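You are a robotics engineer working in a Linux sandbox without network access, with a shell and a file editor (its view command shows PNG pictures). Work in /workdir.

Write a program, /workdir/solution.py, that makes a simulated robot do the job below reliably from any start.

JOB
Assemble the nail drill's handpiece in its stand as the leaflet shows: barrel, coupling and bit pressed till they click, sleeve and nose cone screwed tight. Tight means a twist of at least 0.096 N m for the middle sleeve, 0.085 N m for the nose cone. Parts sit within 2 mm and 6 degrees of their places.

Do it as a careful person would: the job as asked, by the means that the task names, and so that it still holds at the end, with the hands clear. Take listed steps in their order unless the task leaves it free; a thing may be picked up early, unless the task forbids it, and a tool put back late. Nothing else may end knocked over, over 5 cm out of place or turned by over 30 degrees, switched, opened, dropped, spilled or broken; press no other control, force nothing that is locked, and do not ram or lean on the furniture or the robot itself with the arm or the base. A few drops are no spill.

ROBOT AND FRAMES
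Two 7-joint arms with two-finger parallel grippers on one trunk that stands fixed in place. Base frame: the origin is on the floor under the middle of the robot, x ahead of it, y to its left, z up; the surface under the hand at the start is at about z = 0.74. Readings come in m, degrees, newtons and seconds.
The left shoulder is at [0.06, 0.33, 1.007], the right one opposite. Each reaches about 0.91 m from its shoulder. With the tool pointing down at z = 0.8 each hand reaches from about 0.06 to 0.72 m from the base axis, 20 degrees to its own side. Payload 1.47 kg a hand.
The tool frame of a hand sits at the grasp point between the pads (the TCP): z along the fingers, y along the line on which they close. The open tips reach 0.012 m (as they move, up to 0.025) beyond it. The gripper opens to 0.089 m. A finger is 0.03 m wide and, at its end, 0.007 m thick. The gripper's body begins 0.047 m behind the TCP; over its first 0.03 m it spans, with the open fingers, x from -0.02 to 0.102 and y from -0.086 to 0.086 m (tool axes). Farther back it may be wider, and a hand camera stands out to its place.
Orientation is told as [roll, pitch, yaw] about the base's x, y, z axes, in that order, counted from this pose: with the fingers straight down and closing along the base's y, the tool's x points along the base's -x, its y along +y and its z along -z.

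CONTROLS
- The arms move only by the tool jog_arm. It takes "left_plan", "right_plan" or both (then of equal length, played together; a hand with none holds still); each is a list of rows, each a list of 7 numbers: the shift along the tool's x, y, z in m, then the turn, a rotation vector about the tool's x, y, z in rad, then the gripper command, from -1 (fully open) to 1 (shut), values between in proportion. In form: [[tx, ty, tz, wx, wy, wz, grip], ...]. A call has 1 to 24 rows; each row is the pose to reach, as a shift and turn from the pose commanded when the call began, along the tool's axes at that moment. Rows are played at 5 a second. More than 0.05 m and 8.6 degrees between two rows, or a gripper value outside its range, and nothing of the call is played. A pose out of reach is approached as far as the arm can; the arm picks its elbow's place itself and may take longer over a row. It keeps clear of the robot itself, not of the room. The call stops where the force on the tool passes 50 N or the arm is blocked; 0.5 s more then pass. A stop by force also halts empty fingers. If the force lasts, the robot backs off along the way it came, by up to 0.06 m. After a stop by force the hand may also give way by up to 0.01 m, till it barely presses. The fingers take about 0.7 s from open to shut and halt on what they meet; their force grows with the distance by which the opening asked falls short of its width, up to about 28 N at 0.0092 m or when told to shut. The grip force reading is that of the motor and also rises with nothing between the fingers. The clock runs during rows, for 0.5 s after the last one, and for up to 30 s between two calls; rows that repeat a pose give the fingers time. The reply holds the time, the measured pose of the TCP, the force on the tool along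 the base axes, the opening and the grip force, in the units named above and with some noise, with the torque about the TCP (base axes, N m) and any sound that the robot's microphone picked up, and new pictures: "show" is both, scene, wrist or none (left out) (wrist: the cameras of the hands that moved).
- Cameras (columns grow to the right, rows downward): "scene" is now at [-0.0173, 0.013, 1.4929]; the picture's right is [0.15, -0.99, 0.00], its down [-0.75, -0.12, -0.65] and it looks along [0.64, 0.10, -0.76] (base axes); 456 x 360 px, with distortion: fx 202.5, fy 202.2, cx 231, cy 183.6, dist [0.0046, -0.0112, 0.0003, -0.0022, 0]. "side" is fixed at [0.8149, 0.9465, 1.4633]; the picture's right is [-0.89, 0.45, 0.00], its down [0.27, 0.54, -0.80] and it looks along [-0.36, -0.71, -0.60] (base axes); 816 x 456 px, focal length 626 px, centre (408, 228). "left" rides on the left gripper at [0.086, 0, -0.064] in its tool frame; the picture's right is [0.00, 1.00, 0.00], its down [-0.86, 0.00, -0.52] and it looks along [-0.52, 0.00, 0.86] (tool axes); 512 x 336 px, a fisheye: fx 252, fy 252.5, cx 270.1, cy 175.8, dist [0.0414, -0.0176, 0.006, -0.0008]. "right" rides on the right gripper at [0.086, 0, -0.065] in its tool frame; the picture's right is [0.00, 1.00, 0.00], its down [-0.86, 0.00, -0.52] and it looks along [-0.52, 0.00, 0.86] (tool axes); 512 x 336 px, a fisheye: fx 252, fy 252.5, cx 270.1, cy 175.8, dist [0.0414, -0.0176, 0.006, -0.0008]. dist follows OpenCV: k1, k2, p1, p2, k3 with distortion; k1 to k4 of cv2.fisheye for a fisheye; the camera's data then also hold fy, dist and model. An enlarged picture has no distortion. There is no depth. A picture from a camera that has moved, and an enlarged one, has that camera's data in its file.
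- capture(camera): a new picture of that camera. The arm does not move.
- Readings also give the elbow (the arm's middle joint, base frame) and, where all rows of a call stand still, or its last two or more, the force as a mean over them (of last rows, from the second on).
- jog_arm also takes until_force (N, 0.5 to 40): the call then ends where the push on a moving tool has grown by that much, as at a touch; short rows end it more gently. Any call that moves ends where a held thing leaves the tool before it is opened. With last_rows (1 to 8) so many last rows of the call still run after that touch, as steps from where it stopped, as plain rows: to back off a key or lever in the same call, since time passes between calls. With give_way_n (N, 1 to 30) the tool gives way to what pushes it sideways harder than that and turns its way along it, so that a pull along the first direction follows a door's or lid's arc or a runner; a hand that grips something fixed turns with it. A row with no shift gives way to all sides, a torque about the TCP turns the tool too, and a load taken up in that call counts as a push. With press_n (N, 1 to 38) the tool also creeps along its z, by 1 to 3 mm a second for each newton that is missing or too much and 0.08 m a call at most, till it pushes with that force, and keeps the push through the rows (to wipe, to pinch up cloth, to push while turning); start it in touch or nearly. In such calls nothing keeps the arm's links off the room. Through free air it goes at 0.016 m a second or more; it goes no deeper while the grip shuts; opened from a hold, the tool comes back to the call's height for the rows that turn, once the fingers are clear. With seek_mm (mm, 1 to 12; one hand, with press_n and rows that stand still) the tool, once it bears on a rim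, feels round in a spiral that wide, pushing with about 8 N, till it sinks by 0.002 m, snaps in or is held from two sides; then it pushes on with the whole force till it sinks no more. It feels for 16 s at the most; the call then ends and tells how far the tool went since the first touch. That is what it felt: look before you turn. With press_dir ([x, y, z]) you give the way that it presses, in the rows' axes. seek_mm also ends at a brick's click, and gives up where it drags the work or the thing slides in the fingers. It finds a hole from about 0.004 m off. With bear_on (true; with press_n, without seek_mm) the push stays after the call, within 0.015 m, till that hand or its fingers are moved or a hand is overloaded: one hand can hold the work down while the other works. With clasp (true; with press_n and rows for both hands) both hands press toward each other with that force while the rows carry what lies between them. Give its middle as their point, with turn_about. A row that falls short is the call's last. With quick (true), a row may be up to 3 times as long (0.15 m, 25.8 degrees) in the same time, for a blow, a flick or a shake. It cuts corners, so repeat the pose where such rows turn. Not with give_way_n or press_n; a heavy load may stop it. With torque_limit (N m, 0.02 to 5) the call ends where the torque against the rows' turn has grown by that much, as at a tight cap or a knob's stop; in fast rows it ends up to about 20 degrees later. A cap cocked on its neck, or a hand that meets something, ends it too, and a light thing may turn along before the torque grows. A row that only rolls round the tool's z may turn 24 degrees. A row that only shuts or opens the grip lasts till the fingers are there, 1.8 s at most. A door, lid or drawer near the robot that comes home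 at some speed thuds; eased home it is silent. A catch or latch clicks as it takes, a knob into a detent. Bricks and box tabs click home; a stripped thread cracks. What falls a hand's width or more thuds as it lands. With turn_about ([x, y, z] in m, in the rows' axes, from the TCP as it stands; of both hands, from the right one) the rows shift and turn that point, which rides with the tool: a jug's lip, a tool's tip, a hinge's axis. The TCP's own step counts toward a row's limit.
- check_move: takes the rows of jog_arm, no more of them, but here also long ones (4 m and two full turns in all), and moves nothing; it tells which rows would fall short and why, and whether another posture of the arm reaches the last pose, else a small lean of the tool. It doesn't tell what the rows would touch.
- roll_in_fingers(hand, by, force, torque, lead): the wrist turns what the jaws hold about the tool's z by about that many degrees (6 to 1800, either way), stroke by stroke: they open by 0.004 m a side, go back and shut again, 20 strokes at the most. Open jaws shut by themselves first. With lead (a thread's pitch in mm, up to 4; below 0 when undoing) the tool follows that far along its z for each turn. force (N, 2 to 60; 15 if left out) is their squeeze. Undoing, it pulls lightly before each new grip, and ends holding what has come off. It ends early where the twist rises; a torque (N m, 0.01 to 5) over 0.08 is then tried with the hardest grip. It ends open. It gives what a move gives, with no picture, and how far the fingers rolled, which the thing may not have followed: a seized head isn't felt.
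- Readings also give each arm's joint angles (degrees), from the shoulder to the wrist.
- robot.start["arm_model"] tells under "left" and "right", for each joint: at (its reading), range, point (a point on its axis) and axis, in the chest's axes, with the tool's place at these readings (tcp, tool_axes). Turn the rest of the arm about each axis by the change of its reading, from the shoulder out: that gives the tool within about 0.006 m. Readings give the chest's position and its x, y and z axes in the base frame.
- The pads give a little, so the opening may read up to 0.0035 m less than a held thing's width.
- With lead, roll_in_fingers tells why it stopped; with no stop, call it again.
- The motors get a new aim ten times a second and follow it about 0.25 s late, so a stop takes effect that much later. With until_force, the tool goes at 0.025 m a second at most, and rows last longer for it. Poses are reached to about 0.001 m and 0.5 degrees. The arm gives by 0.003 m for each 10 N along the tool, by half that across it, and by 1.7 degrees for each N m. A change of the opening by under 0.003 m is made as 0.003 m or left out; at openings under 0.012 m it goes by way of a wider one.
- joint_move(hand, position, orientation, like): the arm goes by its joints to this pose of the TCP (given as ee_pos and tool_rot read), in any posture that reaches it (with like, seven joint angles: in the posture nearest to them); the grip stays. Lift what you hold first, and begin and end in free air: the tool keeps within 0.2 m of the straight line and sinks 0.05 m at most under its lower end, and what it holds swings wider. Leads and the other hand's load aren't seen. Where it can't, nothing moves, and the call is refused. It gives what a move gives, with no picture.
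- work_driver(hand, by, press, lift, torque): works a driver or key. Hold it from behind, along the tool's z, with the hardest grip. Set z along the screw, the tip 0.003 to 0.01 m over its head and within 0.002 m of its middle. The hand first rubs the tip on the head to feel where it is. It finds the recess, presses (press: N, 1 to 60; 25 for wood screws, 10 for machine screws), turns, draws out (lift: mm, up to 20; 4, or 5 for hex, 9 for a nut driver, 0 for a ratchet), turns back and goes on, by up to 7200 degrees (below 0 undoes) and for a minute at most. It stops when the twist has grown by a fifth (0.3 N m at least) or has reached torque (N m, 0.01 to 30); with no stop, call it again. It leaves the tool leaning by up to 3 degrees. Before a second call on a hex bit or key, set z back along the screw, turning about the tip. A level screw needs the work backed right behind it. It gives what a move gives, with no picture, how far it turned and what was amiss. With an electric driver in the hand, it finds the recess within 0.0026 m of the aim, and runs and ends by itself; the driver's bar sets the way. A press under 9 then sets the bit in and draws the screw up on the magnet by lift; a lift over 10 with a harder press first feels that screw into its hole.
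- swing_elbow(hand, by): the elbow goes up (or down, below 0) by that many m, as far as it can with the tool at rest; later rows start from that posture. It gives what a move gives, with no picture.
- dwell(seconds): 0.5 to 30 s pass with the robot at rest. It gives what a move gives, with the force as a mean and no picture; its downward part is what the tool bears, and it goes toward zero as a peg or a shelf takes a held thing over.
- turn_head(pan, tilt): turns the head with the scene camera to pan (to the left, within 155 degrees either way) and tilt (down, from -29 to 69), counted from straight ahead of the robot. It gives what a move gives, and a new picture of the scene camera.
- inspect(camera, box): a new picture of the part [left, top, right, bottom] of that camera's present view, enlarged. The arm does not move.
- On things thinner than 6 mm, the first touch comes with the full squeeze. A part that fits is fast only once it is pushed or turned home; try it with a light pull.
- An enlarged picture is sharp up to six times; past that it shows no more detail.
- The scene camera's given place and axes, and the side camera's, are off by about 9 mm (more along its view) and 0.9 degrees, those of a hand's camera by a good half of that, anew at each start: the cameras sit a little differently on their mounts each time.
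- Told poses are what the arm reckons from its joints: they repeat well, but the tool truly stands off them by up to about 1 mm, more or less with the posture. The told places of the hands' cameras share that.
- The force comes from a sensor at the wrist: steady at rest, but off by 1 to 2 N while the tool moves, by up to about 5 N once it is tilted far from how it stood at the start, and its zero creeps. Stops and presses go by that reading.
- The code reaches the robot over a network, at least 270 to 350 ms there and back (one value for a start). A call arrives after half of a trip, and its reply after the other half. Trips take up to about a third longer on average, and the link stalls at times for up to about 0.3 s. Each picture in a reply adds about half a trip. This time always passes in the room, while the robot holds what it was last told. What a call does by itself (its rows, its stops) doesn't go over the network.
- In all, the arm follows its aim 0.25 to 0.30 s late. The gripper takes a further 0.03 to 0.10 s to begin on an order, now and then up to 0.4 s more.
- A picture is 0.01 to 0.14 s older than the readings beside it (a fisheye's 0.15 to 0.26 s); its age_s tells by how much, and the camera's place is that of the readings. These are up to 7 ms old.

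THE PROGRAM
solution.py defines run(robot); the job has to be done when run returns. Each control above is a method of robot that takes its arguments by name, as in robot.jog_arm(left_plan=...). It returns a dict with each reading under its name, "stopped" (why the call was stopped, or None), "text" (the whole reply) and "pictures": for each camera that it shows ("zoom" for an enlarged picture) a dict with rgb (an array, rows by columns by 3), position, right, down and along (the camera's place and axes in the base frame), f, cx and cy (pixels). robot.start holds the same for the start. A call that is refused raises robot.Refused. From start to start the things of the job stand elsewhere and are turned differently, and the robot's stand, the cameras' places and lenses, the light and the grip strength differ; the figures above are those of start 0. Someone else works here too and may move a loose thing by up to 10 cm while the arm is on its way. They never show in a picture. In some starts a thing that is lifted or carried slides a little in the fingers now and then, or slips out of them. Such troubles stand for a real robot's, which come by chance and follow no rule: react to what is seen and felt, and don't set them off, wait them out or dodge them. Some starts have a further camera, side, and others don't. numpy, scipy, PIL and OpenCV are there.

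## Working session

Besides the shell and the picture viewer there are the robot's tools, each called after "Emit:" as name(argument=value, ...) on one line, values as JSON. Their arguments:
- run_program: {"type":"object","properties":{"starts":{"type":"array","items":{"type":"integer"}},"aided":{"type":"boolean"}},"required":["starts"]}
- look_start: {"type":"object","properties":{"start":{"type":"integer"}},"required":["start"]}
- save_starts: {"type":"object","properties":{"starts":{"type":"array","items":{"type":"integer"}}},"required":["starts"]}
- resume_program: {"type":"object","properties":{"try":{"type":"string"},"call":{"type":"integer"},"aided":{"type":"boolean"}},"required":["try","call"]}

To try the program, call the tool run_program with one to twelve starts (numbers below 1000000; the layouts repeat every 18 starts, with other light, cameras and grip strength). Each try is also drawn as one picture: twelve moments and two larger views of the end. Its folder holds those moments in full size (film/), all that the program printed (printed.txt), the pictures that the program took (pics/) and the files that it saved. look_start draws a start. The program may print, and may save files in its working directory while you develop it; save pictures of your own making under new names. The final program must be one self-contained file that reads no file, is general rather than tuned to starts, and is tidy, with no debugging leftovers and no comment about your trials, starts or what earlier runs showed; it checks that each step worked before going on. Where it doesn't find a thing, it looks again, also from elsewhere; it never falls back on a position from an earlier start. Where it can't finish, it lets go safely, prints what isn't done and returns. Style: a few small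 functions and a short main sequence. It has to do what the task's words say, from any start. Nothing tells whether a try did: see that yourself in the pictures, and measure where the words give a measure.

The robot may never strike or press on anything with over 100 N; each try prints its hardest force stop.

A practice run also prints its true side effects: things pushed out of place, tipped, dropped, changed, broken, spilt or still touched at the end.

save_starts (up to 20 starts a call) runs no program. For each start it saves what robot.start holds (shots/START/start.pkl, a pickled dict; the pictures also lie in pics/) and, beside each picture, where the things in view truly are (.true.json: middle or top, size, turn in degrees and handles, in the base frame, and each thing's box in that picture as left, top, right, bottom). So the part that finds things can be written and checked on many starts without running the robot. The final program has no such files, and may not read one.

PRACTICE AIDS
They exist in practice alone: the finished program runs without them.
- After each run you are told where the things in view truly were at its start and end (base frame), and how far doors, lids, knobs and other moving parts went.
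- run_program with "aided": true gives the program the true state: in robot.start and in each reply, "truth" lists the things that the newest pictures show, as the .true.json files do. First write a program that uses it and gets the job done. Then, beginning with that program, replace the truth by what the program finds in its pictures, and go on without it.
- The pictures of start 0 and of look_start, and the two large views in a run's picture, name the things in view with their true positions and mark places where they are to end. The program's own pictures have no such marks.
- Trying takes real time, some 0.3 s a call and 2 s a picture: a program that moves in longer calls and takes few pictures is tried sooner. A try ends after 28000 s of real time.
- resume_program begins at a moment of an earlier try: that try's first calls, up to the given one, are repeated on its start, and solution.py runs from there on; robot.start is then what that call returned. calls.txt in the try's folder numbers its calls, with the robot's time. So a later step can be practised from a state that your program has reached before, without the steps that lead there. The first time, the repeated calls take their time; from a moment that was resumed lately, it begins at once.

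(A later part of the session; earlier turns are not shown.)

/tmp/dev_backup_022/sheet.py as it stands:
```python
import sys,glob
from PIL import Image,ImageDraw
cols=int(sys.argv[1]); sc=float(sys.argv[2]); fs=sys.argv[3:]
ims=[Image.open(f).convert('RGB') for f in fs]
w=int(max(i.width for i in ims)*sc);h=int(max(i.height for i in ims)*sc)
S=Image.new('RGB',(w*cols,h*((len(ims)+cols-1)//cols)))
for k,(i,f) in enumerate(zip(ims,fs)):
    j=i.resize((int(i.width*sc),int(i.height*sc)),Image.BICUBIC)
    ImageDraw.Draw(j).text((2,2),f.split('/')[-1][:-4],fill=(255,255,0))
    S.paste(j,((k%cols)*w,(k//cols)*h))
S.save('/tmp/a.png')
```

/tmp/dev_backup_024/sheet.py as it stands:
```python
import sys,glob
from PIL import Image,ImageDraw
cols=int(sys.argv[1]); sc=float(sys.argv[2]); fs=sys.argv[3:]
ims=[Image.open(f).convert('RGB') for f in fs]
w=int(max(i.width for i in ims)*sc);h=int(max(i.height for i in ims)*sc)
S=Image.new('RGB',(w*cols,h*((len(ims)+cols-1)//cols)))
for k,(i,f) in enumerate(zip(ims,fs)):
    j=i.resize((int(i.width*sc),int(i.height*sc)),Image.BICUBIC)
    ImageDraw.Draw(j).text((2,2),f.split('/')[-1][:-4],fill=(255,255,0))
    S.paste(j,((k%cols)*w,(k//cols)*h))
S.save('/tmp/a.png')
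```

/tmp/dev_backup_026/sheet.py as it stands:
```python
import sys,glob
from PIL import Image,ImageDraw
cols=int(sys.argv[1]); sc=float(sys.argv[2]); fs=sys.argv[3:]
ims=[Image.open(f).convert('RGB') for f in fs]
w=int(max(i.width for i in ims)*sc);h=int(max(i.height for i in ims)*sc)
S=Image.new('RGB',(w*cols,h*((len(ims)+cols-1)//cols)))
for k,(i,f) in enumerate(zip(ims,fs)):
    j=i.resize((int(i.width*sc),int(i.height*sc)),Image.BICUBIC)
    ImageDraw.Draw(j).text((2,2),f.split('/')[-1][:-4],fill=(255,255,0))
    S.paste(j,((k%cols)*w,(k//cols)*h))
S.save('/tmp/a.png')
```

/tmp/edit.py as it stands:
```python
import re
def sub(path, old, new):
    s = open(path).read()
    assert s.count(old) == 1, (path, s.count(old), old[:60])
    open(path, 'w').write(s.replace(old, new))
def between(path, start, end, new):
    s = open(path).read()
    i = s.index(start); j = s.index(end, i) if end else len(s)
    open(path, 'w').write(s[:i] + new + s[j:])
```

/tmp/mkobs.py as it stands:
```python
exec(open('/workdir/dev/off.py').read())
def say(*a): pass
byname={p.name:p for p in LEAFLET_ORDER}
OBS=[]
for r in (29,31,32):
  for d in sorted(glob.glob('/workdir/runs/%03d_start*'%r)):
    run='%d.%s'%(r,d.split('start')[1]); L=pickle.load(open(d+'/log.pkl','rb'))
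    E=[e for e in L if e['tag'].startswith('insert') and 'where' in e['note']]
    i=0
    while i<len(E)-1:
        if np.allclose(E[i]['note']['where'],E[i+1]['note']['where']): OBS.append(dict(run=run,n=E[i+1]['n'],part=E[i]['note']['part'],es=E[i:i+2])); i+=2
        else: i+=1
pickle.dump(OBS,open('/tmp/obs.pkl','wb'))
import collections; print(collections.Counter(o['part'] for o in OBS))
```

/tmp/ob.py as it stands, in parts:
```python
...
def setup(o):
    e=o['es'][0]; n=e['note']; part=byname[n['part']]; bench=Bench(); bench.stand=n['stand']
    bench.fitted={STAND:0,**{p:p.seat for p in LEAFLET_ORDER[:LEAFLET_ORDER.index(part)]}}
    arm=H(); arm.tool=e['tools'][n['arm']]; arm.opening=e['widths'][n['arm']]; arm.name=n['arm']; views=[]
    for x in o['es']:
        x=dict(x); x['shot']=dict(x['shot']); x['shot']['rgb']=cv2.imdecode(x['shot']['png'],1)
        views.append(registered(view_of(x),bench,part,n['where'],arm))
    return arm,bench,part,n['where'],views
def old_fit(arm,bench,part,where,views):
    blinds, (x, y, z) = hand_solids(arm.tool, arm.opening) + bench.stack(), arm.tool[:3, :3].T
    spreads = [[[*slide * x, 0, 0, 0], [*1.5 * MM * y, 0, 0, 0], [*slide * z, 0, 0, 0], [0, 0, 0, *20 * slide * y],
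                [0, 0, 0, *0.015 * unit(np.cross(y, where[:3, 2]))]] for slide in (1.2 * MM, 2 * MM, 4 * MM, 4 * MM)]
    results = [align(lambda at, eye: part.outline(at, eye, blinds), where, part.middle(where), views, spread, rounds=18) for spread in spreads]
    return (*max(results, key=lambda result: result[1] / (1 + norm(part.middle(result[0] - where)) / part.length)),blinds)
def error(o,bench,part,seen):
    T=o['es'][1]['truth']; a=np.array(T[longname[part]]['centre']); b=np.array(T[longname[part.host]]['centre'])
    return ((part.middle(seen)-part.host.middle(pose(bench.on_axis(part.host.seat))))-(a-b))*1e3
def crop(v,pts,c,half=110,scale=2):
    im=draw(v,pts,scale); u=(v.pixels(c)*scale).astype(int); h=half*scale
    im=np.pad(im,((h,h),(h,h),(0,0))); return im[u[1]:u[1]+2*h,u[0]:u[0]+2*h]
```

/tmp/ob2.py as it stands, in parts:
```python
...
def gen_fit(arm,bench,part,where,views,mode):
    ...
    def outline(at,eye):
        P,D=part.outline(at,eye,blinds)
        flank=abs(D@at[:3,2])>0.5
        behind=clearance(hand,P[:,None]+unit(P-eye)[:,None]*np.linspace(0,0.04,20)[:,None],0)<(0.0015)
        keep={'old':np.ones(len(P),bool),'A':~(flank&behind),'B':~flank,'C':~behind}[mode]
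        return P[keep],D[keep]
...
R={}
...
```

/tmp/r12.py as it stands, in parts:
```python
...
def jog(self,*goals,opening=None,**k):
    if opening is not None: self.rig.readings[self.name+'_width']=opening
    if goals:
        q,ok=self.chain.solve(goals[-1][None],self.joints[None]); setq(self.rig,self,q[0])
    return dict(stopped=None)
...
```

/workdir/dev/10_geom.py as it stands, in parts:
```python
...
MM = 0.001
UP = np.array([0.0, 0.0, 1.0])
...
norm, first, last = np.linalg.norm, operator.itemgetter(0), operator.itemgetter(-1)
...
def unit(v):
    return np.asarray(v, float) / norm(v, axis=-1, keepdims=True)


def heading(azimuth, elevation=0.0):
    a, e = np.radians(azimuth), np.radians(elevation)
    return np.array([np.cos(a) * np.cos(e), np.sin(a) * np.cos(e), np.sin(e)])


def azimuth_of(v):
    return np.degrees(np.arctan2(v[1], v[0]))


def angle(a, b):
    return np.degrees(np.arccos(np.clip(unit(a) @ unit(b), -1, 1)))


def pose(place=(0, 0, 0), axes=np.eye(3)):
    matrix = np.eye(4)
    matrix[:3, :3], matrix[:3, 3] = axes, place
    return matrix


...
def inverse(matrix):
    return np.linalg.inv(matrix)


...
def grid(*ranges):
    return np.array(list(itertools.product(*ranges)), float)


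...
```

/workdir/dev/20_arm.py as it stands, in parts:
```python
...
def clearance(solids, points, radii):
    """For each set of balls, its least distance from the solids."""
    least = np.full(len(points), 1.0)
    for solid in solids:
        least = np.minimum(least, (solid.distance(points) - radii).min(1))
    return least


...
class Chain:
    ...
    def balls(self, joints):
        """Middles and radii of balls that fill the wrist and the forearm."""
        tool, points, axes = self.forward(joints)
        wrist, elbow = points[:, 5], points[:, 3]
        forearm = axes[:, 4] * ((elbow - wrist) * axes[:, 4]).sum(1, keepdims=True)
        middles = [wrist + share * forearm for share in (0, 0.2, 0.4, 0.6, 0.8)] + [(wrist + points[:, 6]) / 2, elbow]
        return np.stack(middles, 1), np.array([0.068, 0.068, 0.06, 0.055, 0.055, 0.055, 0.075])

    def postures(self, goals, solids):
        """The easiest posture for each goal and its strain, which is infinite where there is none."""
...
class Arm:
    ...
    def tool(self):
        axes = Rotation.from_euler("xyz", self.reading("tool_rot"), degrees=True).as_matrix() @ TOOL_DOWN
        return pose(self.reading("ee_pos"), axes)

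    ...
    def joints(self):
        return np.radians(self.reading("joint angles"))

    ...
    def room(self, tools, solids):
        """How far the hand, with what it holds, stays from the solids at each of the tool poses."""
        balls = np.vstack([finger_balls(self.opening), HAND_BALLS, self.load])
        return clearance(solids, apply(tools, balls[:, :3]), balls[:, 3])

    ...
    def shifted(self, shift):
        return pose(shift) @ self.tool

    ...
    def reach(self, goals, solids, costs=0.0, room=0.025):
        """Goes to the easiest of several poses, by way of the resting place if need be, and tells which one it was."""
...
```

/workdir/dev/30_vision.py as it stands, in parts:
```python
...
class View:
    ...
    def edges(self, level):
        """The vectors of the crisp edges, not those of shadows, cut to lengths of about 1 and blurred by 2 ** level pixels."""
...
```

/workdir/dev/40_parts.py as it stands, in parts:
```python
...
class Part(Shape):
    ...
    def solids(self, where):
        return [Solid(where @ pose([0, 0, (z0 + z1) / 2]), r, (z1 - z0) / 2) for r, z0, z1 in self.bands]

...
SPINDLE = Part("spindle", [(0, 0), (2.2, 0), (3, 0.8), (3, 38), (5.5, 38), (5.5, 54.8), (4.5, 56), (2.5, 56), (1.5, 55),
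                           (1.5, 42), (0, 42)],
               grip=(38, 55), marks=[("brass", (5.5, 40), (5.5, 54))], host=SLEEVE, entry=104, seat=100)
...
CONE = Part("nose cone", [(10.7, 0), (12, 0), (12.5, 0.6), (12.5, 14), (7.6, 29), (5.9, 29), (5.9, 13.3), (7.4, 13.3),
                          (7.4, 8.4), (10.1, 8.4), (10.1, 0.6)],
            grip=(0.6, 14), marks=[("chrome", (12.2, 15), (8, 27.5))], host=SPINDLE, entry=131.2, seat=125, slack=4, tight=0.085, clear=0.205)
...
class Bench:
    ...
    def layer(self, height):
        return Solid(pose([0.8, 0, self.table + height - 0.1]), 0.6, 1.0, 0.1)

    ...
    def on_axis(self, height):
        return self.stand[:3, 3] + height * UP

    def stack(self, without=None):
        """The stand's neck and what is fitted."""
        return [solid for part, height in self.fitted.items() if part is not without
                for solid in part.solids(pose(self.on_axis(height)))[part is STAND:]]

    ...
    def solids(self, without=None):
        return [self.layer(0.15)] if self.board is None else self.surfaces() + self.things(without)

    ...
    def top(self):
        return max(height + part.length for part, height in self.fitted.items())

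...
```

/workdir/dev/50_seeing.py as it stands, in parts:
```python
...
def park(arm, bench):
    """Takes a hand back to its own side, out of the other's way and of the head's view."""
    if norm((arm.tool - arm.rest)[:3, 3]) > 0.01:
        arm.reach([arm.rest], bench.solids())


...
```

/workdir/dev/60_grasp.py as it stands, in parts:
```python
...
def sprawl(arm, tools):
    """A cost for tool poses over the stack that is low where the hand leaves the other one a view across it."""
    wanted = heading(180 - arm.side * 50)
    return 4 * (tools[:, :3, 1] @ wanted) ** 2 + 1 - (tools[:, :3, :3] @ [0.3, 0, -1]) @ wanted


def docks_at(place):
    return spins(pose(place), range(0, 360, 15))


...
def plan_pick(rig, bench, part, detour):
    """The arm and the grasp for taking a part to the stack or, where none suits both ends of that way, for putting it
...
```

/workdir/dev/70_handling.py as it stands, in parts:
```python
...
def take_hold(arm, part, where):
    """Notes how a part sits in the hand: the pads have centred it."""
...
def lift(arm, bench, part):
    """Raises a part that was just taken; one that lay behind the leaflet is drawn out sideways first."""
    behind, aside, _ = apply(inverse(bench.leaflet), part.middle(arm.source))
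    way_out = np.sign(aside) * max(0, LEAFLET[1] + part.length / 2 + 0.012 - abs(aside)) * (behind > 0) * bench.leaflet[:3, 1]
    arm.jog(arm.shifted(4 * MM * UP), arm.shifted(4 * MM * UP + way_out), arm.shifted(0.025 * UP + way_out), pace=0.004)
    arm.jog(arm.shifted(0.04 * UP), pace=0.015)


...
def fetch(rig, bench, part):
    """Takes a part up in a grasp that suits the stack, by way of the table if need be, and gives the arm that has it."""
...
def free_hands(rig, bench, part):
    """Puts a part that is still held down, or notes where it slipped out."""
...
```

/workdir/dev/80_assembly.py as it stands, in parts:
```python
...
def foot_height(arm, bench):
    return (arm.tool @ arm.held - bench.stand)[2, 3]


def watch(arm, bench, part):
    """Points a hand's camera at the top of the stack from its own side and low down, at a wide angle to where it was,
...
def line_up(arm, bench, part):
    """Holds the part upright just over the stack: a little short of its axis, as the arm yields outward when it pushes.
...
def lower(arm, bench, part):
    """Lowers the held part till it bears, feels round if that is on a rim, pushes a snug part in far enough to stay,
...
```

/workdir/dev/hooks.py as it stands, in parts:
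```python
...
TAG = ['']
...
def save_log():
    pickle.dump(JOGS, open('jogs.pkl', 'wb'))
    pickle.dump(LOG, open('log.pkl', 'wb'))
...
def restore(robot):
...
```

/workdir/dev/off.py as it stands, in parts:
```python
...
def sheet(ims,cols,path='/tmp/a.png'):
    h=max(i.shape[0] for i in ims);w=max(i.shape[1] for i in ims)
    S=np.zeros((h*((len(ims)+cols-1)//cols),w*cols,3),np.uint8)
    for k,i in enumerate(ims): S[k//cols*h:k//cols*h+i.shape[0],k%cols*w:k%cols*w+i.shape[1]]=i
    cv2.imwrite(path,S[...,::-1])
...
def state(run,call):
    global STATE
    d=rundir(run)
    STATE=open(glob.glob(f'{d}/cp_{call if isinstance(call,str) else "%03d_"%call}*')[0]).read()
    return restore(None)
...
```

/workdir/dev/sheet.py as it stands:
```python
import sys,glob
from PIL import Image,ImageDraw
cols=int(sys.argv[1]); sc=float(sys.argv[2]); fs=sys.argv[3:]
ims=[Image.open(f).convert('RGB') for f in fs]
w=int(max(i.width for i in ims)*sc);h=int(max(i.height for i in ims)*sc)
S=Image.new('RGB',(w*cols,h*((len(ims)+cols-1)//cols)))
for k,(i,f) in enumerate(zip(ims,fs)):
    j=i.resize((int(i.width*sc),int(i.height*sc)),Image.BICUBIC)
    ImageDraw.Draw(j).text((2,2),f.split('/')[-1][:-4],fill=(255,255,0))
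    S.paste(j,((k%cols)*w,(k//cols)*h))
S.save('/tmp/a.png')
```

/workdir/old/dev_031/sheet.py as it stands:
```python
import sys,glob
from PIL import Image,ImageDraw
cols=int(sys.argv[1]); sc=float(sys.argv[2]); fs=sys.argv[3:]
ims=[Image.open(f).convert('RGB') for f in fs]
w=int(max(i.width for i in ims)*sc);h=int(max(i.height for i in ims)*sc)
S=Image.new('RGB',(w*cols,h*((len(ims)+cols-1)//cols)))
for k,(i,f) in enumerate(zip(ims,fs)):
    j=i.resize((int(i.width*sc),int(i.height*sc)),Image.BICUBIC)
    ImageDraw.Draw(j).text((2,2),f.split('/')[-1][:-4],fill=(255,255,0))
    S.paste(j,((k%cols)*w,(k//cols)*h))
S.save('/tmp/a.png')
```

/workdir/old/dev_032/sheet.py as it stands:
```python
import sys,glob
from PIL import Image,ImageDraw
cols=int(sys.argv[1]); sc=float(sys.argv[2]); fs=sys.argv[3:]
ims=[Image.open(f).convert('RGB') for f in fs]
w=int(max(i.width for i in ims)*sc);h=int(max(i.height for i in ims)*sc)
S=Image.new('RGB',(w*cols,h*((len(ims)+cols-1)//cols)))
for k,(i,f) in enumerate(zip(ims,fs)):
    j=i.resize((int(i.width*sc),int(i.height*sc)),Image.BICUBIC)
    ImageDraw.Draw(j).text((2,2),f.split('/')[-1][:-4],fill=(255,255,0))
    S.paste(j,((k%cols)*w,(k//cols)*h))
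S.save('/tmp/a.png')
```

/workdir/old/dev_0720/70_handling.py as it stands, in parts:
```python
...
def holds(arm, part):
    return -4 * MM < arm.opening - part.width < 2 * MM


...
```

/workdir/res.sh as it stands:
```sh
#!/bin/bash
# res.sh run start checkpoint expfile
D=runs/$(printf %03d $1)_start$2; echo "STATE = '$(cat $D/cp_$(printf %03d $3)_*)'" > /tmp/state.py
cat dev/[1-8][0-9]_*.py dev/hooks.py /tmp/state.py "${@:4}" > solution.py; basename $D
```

```bash
cd /workdir && cat > /tmp/ed4.py <<'EOF'
exec(open('/tmp/edit.py').read())
p='/workdir/dev/80_assembly.py'
between(p,'def watch(','    if holder.held is not None:','''def watch(arm, bench, part):
    """Points a hand's camera at the top of the stack from its own side and low down, at a wide angle to where it was,
    and so that the other hand hides little of a part that it holds. The nose cone's flanks mirror the fingers,
    so that is watched from below, where its mouth shows."""
    target, holder = bench.on_axis(bench.top()), arm.other
    elevations = (-22, -12, -2) if part is CONE and holder.held is not None else (6, -2, 16)
    offsets = grid(range(-10, 111, 10), elevations)
    directions = np.array([heading(180 - arm.side * azimuth, elevation) for azimuth, elevation in offsets])
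    costs = 9 * (directions @ unit((arm.tool @ arm.CAMERA)[:3, 3] - target)) ** 2 + ((offsets[:, 1] - elevations[0]) / 12) ** 2
''')
EOF
python3 /tmp/ed4.py; cat > /tmp/low.py <<'EOF'
exec(open('/tmp/r12.py').read().split("if __name__")[0])
def say(*a): pass
for run in sys.argv[1:]:
    rig,bench,_=state(run,'*done_lock_ring'); part=CONE
    if part not in bench.loose: continue
    arm,(tool,opening),docks=plan_pick(rig,bench,part,6)
    if docks is not None: print(run,'staged'); continue
    park(arm.other,bench); arm.jog(opening=opening); arm.reach([tool@pose([0,0,-0.06])],bench.solids(),room=0); arm.jog(tool,opening=part.width)
    take_hold(arm,part,bench.loose.pop(part)); lift(arm,bench,part)
    drop=bench.drop(part); goals = docks_at(bench.on_axis(part.seat + drop)) @ inverse(arm.held); seated = pose(-drop * UP) @ goals
    far = arm.chain.postures(seated, bench.solids())[1] == np.inf
    arm.reach(goals, bench.solids() + [bench.layer(drop)], sprawl(arm, goals) + 9 * far, room=MM)
    out=[]
    for k in range(3):
        o=arm.other; watch(o,bench,part); d=(o.tool@o.CAMERA)[:3,3]-bench.on_axis(bench.top())
        out.append('az %d el %d room %.0f arm %.0f strain %.1f'%(azimuth_of(d),90-angle(d,UP),o.room(o.tool[None],bench.solids())[0]*1e3,clearance(bench.solids(),*o.chain.balls(o.joints[None]))[0]*1e3,o.chain.postures(o.tool[None],bench.solids())[1][0]))
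    print(run,arm.name,' | '.join(out),flush=True)
EOF
(python3 /tmp/low.py 32.90 32.91 32.92 32.93 32.94 32.95 & python3 /tmp/low.py 32.96 32.98 32.99 32.101 32.105 32.107; wait)
```

```text
32.90 staged
32.91 left az -80 el -11 room 47 arm 66 strain 1.0 | az 179 el -21 room 48 arm 114 strain 1.8 | az -80 el -11 room 47 arm 66 strain 1.0
32.96 staged
32.98 left az -70 el -11 room 18 arm 34 strain 0.7 | az -170 el -21 room 57 arm 117 strain 1.9 | az -70 el -11 room 18 arm 34 strain 0.7
32.92 left az -70 el -11 room 18 arm 37 strain 0.7 | az 179 el -21 room 57 arm 117 strain 1.7 | az -79 el -11 room 47 arm 70 strain 0.7
32.99 right az 70 el -21 room 36 arm 91 strain 0.8 | az 170 el -21 room 57 arm 119 strain 1.9 | az 70 el -21 room 36 arm 91 strain 0.8
32.93 right az 70 el -21 room 36 arm 91 strain 0.7 | az -179 el -21 room 57 arm 119 strain 1.8 | az 80 el -21 room 36 arm 124 strain 0.8
32.101 right az 70 el -21 room 37 arm 90 strain 0.8 | az -179 el -21 room 48 arm 115 strain 1.7 | az 80 el -21 room 36 arm 122 strain 0.9
32.94 right az 70 el -21 room 36 arm 90 strain 0.8 | az -179 el -21 room 48 arm 116 strain 1.7 | az 79 el -21 room 36 arm 122 strain 0.9
32.105 left az -70 el -11 room 18 arm 37 strain 0.7 | az -170 el -21 room 57 arm 118 strain 1.9 | az -80 el -11 room 47 arm 71 strain 0.6
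32.95 right az 70 el -21 room 36 arm 90 strain 0.8 | az -179 el -21 room 57 arm 118 strain 1.7 | az 79 el -21 room 36 arm 123 strain 0.8
32.107 right az 70 el -21 room 36 arm 87 strain 0.9 | az -179 el -21 room 57 arm 116 strain 1.7 | az 80 el -21 room 36 arm 92 strain 0.9/workdir/dev/20_arm.py:243: UserWarning: Gimbal lock detected. Setting third angle to zero since it is not possible to uniquely determine all angles.
  self.swing(postures[1])
/workdir/dev/20_arm.py:245: UserWarning: Gimbal lock detected. Setting third angle to zero since it is not possible to uniquely determine all angles.
  self.jog(goal)
```

```bash
cd /workdir && sed -i 's/(-22, -12, -2) if part is CONE/(-18, -10, -2) if part is CONE/' dev/80_assembly.py && cat > /tmp/e105.py <<'EOF'
def run(robot):
    rig, bench, _ = restore(robot)
    try:
        part = CONE
        for rep in range(3):
            arm = fetch(rig, bench, part)
            TAG[0] = 'insert ' + part.name
            drop = bench.drop(part)
            goals = docks_at(bench.on_axis(part.seat + drop)) @ inverse(arm.held)
            far = arm.chain.postures(pose(-drop * UP) @ goals, bench.solids())[1] == np.inf
            arm.reach(goals, bench.solids() + [bench.layer(drop)], sprawl(arm, goals) + 9 * far, room=MM)
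            for _ in range(3):
                line_up(arm, bench, part)
                say('RESULT', lower(arm, bench, part))
                arm.jog(arm.shifted((bench.top() + 8 * MM - foot_height(arm, bench)) * UP), pace=0.005)
            free_hands(rig, bench, part)
    except Exception:
        say(traceback.format_exc())
    save_log()
EOF
./res.sh 32 105 619 /tmp/e105.py; sed -n 618,621p runs/032_start105/calls.txt | cut -c1-100; grep -c '!refused' runs/032_start105/out.txt
```

```text
032_start105
618 1427.1 s jog_arm
619 1427.5 s inspect
620 1436.9 s joint_move
621 1440.4 s joint_move
0
```

Emit:
resume_program(try="032_start105", call=619, aided=true)

```text
start 105: the program ran to its end; ended at 2017 s after 293 calls; force stops 0; side effects: none; picture: runs/033_start105/film.png
truly, at the start (base frame, m): handpiece stand middle [0.598, 0.012, 0.772], turned -90.0 degrees; drill motor middle [0.616, 0.284, 0.783], turned -46.0 degrees; ball bearing middle [0.638, -0.087, 0.76], turned -90.0 degrees; chuck spindle middle [0.638, -0.152, 0.777], turned -90.0 degrees; lock ring middle [0.537, -0.088, 0.758], turned 148.0 degrees; handpiece barrel middle [0.735, 0.268, 0.753], turned 176.0 degrees; shaft coupling middle [0.675, -0.011, 0.755], turned -158.0 degrees; middle sleeve middle [0.724, 0.127, 0.754], turned -145.0 degrees; nose cone middle [0.521, 0.178, 0.763], turned -162.0 degrees; carbide barrel bit middle [0.552, -0.188, 0.769], turned -90.0 degrees; handpiece lesson board middle [0.588, 0.012, 0.755], turned -90.0 degrees
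truly, at the end (base frame, m): handpiece stand middle [0.597, 0.012, 0.772], turned -90.0 degrees; drill motor middle [0.596, 0.013, 0.814], turned -110.0 degrees; ball bearing middle [0.594, 0.013, 0.886], turned -32.0 degrees; chuck spindle middle [0.595, 0.013, 0.88], turned -94.0 degrees; lock ring middle [0.595, 0.013, 0.868], turned 147.0 degrees; handpiece barrel middle [0.596, 0.012, 0.797], turned -59.0 degrees; shaft coupling middle [0.595, 0.013, 0.848], turned 83.0 degrees; middle sleeve middle [0.595, 0.013, 0.852], turned -134.0 degrees; nose cone middle [0.431, -0.007, 0.754], turned 91.0 degrees; carbide barrel bit middle [0.551, -0.188, 0.769], turned -90.0 degrees; handpiece lesson board middle [0.587, 0.012, 0.755], turned -90.0 degrees; leaflet middle [0.853, -0.021, 0.873], turned -87.0 degrees; pink t-shirt middle [0.699, -0.417, 0.784], its own corners (two of the hem, then the upper outer ends) [[0.605, -0.425, 0.743], [0.709, -0.399, 0.742], [0.618, -0.546, 0.752], [0.63, -0.358, 0.741]], the middle of its top edge [0.809, -0.449, 0.745], 12% lying open
```

```bash
cd /workdir && grep "held\|lowered\|wiggled\|grasp [lr]\|Error" runs/033_start105/out.txt | sed -E 's/([0-9]\.[0-9]{2})[0-9]+/\1/g' | cut -c1-110; rm -f /tmp/a.png; python3 dev/sheet.py 1 1 $(ls runs/033_start105/d_*insert_nose* | sed -n '1p;4p')
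```

```text
2190   grasp left 0.03 [[-0.20, 0.15, -0.96], [0.00, -0.00, 0.03]] direct
2279   held [-0.34, 0.74, 0.69] tilt 0.82 score [0.28, 0.28, 0.28, 0.28] off [0.29, 1.00]
2303   lowered to [0.69, -0.45, 129.43] [2.5, 0.6, 1.1]
2351   held [0.23, 1.31, -0.07] tilt 0.35 score [0.29, 0.29, 0.28, 0.29] off [0.92, 0.86]
2382   held [0.20, -1.22, -0.23] tilt 0.63 score [0.26, 0.26, 0.26, 0.26] off [0.94, -0.51]
2417   lowered to [0.87, 0.59, 129.39] [-0.2, 0.7, 1.2]
2469   held [-0.40, -1.09, 0.06] tilt 0.71 score [0.28, 0.28, 0.27, 0.28] off [0.47, -0.49]
2505   held [0.36, -0.39, -0.51] tilt 1.95 score [0.26, 0.26, 0.26, 0.26] off [0.52, -0.69]
2550   lowered to [0.88, -0.11, 129.60] [0.1, 1.0, 1.1]
2610   held [-1.19, 1.17, -0.54] tilt 0.47 score [0.24, 0.26, 0.26, 0.26] off [-0.31, 1.06]
2686   grasp left 0.03 [[-0.11, 0.23, -0.96], [0.00, -0.00, 0.03]] direct
2757   held [0.38, -0.21, 0.23] tilt 1.55 score [0.24, 0.25, 0.25, 0.25] off [1.95, 0.10]
2774   lowered to [-0.45, -0.24, 140.28] [0.2, 1.1, 0.4]
2800   wiggled to [0.45, -0.69, 129.10] [0.6, 1.6, 4.8]
2854   held [-1.91, 0.10, -0.19] tilt 0.61 score [0.25, 0.27, 0.25, 0.25] off [-1.84, -0.32]
2884   held [0.97, -0.52, -0.56] tilt 1.94 score [0.25, 0.24, 0.24, 0.24] off [-1.31, -0.82]
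2908   lowered to [-0.46, -0.04, 142.16] [0.0, 0.9, 1.7]
2930   wiggled to [-0.37, 0.21, 141.99] [0.0, 0.4, 4.8]
2965   held [-0.05, 0.64, 0.53] tilt 0.15 score [0.25, 0.25, 0.25, 0.25] off [-0.71, 1.30]
2982   lowered to [0.88, -0.49, 141.90] [0.0, 1.1, 1.7]
3007   wiggled to [0.13, -0.27, 129.37] [-0.4, 0.8, 4.2]
3066   held [-0.87, -0.44, -0.49] tilt 0.42 score [0.28, 0.28, 0.28, 0.28] off [-0.87, -0.34]
3142   grasp left 0.03 [[-0.21, 0.13, -0.96], [0.00, -0.00, 0.03]] direct
3216   held [0.90, -0.35, -0.23] tilt 1.61 score [0.25, 0.25, 0.25, 0.25] off [1.25, -1.22]
3249   lowered to [0.84, -0.83, 129.21] [1.8, 0.1, 1.1]
3301   held [-0.96, 1.84, -0.90] tilt 0.56 score [0.26, 0.26, 0.26, 0.25] off [-0.12, 1.00]
3336   held [-0.17, -1.95, 0.47] tilt 1.99 score [0.21, 0.21, 0.23, 0.21] off [-0.76, -0.97]
3359   lowered to [0.41, -0.30, 147.17] [-0.1, 0.8, 1.9]
3386   wiggled to [0.05, 0.79, 147.14] [-0.3, 0.7, 4.3]
3422   held [1.80, 0.49, 0.76] tilt 0.45 score [0.26, 0.26, 0.26, 0.26] off [1.33, 1.53]
3460   lowered to [0.73, -0.17, 129.64] [0.0, 0.9, 1.6]
3512   held [-0.69, 0.55, -0.95] tilt 1.23 score [0.29, 0.29, 0.29, 0.29] off [0.04, 0.37]
```

View /tmp/a.png

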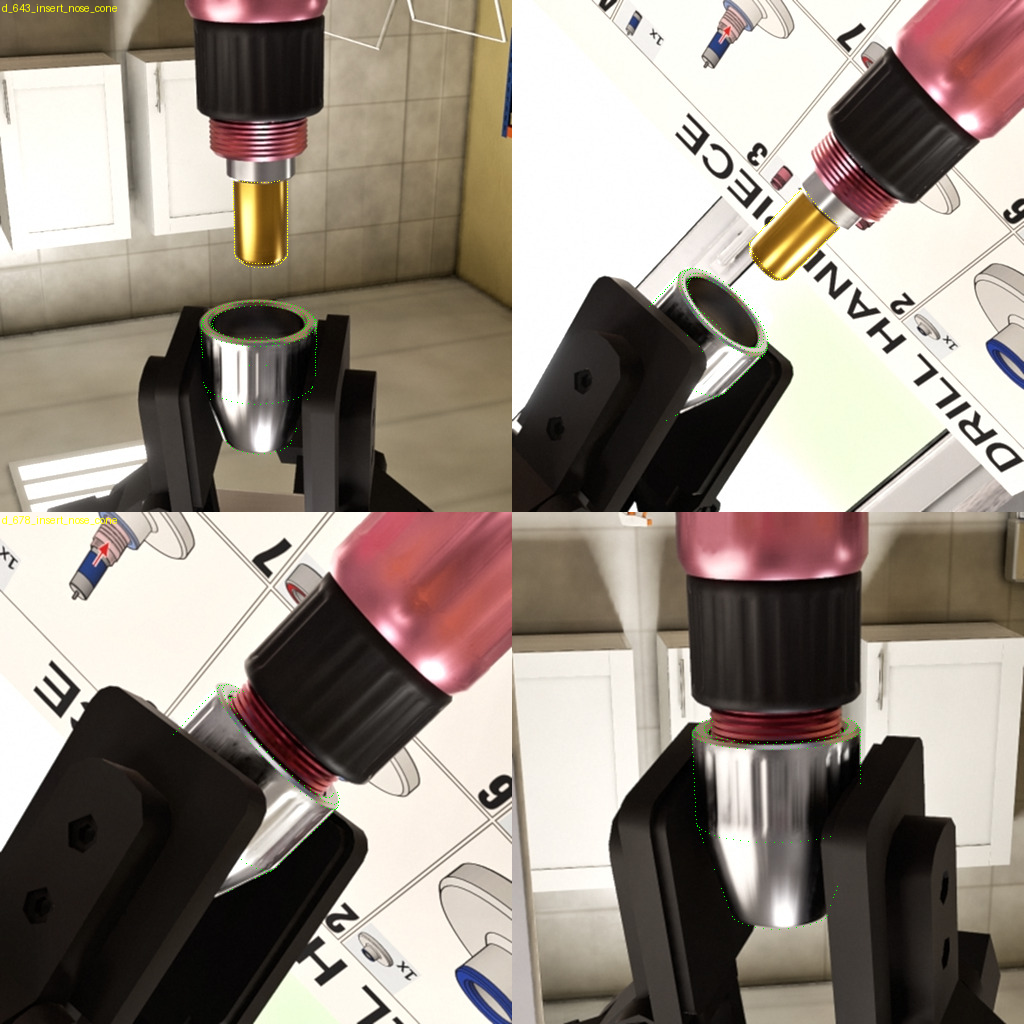

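```bash
cd /workdir && sed -i 's/(29,31,32)/(31,32,33)/' /tmp/mkobs.py && python3 /tmp/mkobs.py && cat > /tmp/ob1.py <<'EOF'
exec(open('/tmp/ob.py').read())
ims=[]
O=[o for o in OBS if o['run']=='33.105']
for k,o in enumerate(O):
        s=setup(o); seen,score,blinds=old_fit(*s); arm,bench,part,where,views=s
        print(k,o['n'],round(score,2),round((where-bench.stand)[2,3]*1e3),error(o,bench,part,seen).round(1),error(o,bench,part,where).round(1),o['es'][1]['truth']['chuck spindle']['centre'],o['es'][1]['truth']['chuck spindle']['tilt'])
        if k in (8,9,13): ims+=[crop(v,[part.outline(seen,v.eye,blinds,count=500)[0],SPINDLE.outline(pose(bench.on_axis(0.1)),v.eye,bench.stack(SPINDLE),count=500)[0]],seen[:3,3]) for v in views]
sheet([ims[i] for i in (0,2,4,1,3,5)],3)
EOF
rm -f /tmp/a.png; python3 /tmp/ob1.py
```

```text
Counter({'coupling': 98, 'nose cone': 85, 'middle sleeve': 54, 'motor': 26, 'spindle': 26, 'lock ring': 26, 'bearing': 25, 'barrel': 24, 'bit': 23})
0 643 0.28 169 [-0.6  0.2  0.5] [-0.4 -0.7 -0.2] [0.596, 0.012, 0.88] 1
1 655 0.29 129 [ 1.   0.8 -0.1] [ 0.7 -0.4 -0.1] [0.596, 0.011, 0.88] 1
2 663 0.26 164 [ 0.9 -0.4 -0.2] [0.8 0.7 0.1] [0.596, 0.011, 0.88] 1
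3 678 0.24 129 [ 0.6 -0.3 -0.9] [ 0.9  0.7 -0.1] [0.596, 0.012, 0.88] 1
4 686 0.26 165 [ 1.  -0.7  0.5] [ 0.9 -0.4  1.1] [0.596, 0.012, 0.88] 1
5 701 0.26 130 [-0.3  1.2 -0.4] [ 0.9 -0.1  0.1] [0.596, 0.013, 0.88] 1
6 745 0.25 170 [-1.3 -0.2 -0.4] [-1.4  0.3 -0.7] [0.595, 0.013, 0.88] 1
7 760 0.25 129 [ 0.4  0.  -0.8] [ 0.1 -0.4 -0.4] [0.596, 0.013, 0.88] 1
8 768 0.25 165 [-1.7 -0.6 -0.4] [-2.4 -0.2  0.2] [0.595, 0.012, 0.88] 1
9 787 0.25 164 [-0.7  0.3  0. ] [-0.7 -0.4 -0.5] [0.596, 0.012, 0.88] 1
10 801 0.28 129 [-1.8 -0.2 -0.6] [-1.   0.  -0.1] [0.596, 0.012, 0.88] 0
11 845 0.25 171 [ 0.  -0.6 -0. ] [-0.6  0.1  0.2] [0.596, 0.013, 0.88] 1
12 861 0.26 129 [ 1.  -0.1 -1.2] [ 1.7 -1.8 -0.3] [0.596, 0.013, 0.88] 1
13 869 0.24 164 [-2.2  0.4 -0.1] [-1.4  1.9 -0.5] [0.594, 0.014, 0.88] 2
14 887 0.27 164 [ 0.5  0.5 -0.1] [-1.4  0.1 -0.9] [0.595, 0.013, 0.88] 1
15 902 0.28 130 [ 0.9  0.7 -0.8] [ 1.7 -0.2  0.1] [0.596, 0.013, 0.88] 1
```

View /tmp/a.png

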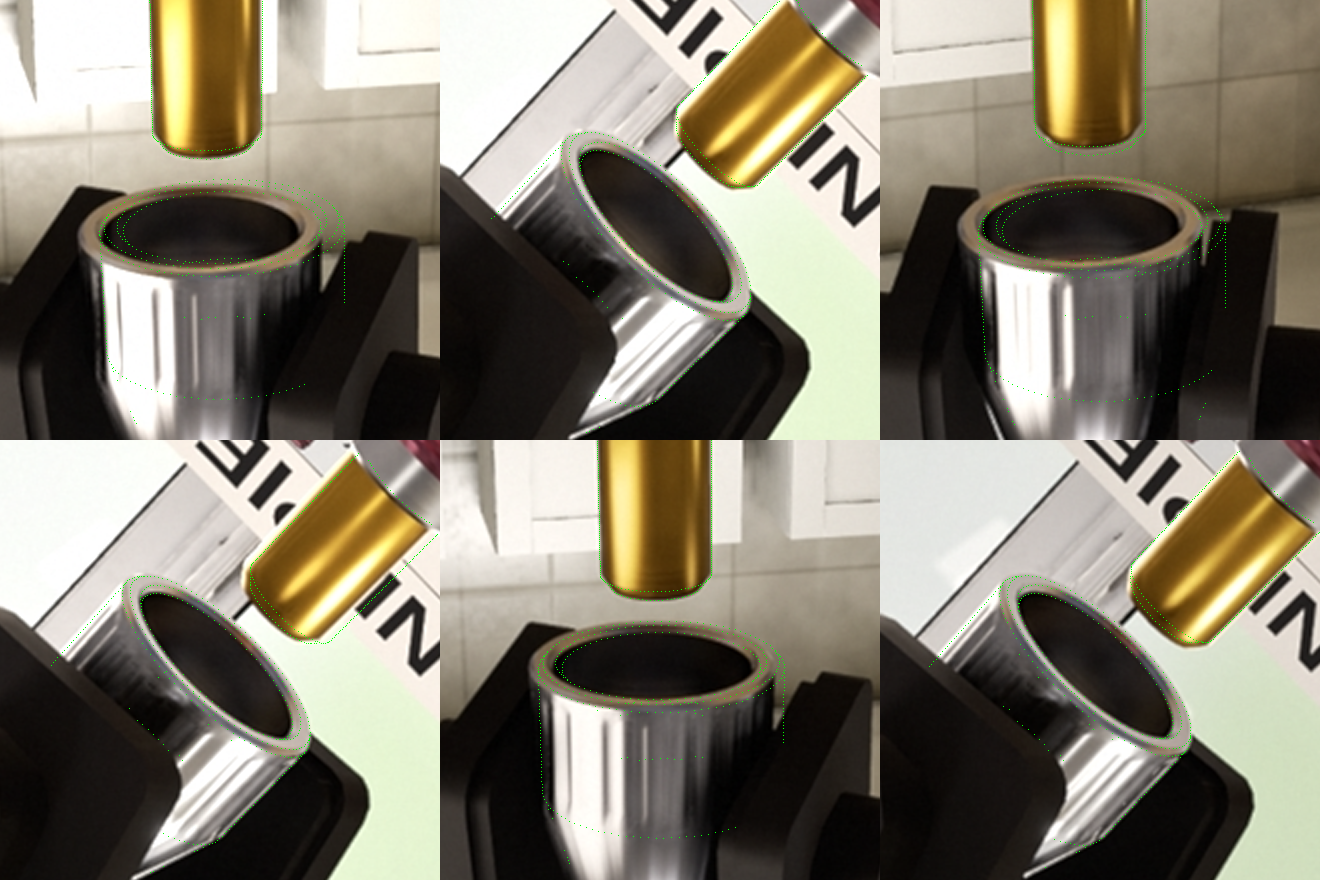

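```bash
cd /workdir && cat > /tmp/ob3.py <<'EOF'
exec(open('/tmp/ob2.py').read().split('R={}')[0].replace("'C':~behind}","'C':~behind,'D':~flank&((P-at[:3,3])@at[:3,2]<0.002),'E':(P-at[:3,3])@at[:3,2]<0.004}").replace("P,D=part.outline(at,eye,blinds)","P,D=part.outline(at,eye,blinds,count=300)"))
ims=[]; R={}
O=[o for o in OBS if o['run']=='33.105']
for k,o in enumerate(O):
    s=setup(o); arm,bench,part,where,views=s; out=[]
    for m in ('old','A','B','D'):
        seen,sc=gen_fit(*s,m); e=error(o,bench,part,seen); R.setdefault(m,[]).append(e); out.append('%4.1f %4.1f %4.1f t%.1f s%.2f'%(*e,angle(seen[:3,2],UP),sc))
        if m=='B' and k in (8,9,13): ims+=[crop(v,[part.outline(seen,v.eye,count=500)[0]],seen[:3,3]) for v in views]
    print(k,' | '.join(out),o['es'][1]['truth']['nose cone']['tilt'])
for m in R: print(m,np.std(R[m],0),np.mean(R[m],0))
sheet([ims[i] for i in (0,2,4,1,3,5)],3)
EOF
rm -f /tmp/a.png; python3 /tmp/ob3.py
```

```text
0 -0.6  0.2  0.5 t0.8 s0.28 | -0.5  0.7  0.5 t1.2 s0.28 | -0.5  0.6  0.5 t1.1 s0.27 | -0.4  0.6  0.5 t1.1 s0.35 1
1  1.0  0.8 -0.1 t0.3 s0.29 |  0.9  0.9 -0.1 t0.2 s0.25 |  1.0  0.7 -0.1 t0.4 s0.26 |  1.1  0.4 -0.1 t0.7 s0.31 1
2  0.9 -0.4 -0.2 t0.6 s0.26 |  0.5 -0.1 -0.1 t1.3 s0.27 |  0.5  0.2  0.0 t1.3 s0.26 |  0.6 -0.1 -0.0 t1.1 s0.33 1
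3  0.3 -0.5 -0.0 t0.7 s0.28 |  0.4  0.2 -0.1 t1.1 s0.26 |  0.2  0.5 -0.1 t1.4 s0.24 |  0.4 -0.9 -0.1 t0.6 s0.32 1
4  1.0 -0.7  0.5 t2.0 s0.26 |  1.0 -0.2  0.6 t1.9 s0.26 |  1.0 -0.5  0.6 t1.9 s0.26 |  1.0 -0.5  0.6 t1.8 s0.34 2
5 -0.3  1.2 -0.4 t0.5 s0.26 | -0.5  2.1 -0.4 t1.3 s0.27 | -0.5  2.1 -0.4 t1.3 s0.24 | -0.4  0.9 -0.4 t0.2 s0.29 1
6 -1.8 -0.0 -0.5 t0.8 s0.25 | -0.5  0.9 -0.4 t0.7 s0.25 | -0.8  1.9 -0.0 t0.7 s0.26 | -0.2  0.8 -0.5 t1.0 s0.33 1
7 -2.0 -0.2 -0.6 t0.6 s0.28 |  0.4  1.0 -0.8 t1.5 s0.27 |  0.2  1.4 -0.8 t1.6 s0.24 |  0.6 -0.8 -0.9 t0.2 s0.30 1
8 -1.7 -0.6 -0.4 t2.0 s0.25 |  0.4  0.4  0.3 t1.6 s0.25 | -0.3 -0.7  0.1 t1.5 s0.24 |  0.5 -0.0  0.2 t1.3 s0.33 2
9 -2.1  0.3 -0.5 t0.3 s0.25 |  0.3  1.5 -0.3 t1.1 s0.26 |  0.0  2.8  0.2 t0.7 s0.24 |  0.3  1.4 -0.3 t1.1 s0.31 0
10 -1.8 -0.2 -0.6 t0.5 s0.28 | -1.9  0.3 -0.6 t1.1 s0.25 | -2.1 -0.3 -0.6 t0.4 s0.25 | -1.9 -0.4 -0.6 t0.2 s0.31 0
11  0.0 -0.6 -0.0 t1.7 s0.25 |  0.3  2.0  0.5 t0.9 s0.25 |  0.1 -0.6 -0.0 t1.7 s0.25 |  0.1 -0.7 -0.0 t1.8 s0.33 1
12  1.0 -0.1 -1.2 t0.6 s0.26 |  0.8  0.7 -0.9 t1.1 s0.23 |  0.0  2.5 -0.2 t1.2 s0.23 |  1.4 -1.2 -1.0 t0.4 s0.27 1
13 -2.2  0.4 -0.0 t2.2 s0.24 | -0.2  1.4 -0.1 t1.1 s0.22 | -2.3  0.2 -0.1 t2.1 s0.23 | -0.2  1.9 -0.0 t1.5 s0.31 2
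14  0.5  0.5 -0.1 t0.5 s0.27 |  0.4  1.4  0.0 t0.5 s0.26 |  0.4  0.5 -0.1 t0.6 s0.26 |  0.5  0.4 -0.1 t0.8 s0.35 1
15  0.9  0.7 -0.8 t1.2 s0.28 |  0.9  1.4 -0.5 t0.8 s0.26 |  1.0  0.7 -0.8 t1.2 s0.23 |  0.9  1.1 -0.4 t0.2 s0.27 1
old [1.2555 0.5423 0.4268] [-0.4311  0.0461 -0.2835]
A [0.7306 0.6633 0.4493] [ 0.1639  0.915  -0.1523]
B [0.9456 1.0643 0.3833] [-0.1292  0.7458 -0.1207]
D [0.7684 0.8682 0.4215] [ 0.2607  0.1913 -0.1977]
```

```bash
cd /workdir && cat > /tmp/ob4.py <<'EOF'
exec(open('/tmp/ob3.py').read().split('ims=[]')[0])
O=[o for o in OBS if o['run']=='33.105']; ims=[]; pairs=[]
for k,o in enumerate(O):
    s=setup(o); arm,bench,part,where,views=s
    if (where-bench.stand)[2,3]<0.15: continue
    seen,sc=gen_fit(*s,'D')
    if k in (6,9,13):
        for v in views:
            P=part.outline(seen,v.eye,count=500)[0]; P=P[(P-seen[:3,3])@seen[:3,2]<0.002]
            E=v.edges(0); rgb=v.rgb; a=crop(v,[P,SPINDLE.outline(pose(bench.on_axis(0.1)),v.eye,bench.stack(SPINDLE),count=500)[0]],seen[:3,3],half=80)
            v.rgb=np.repeat(np.clip(norm(E,axis=2)*300,0,255)[...,None],3,2); b=crop(v,[],seen[:3,3],half=80); v.rgb=rgb
            ims+=[a,b]
sheet(ims,4)
EOF
rm -f /tmp/a.png; python3 /tmp/ob4.py
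```

```text
(no output)
```

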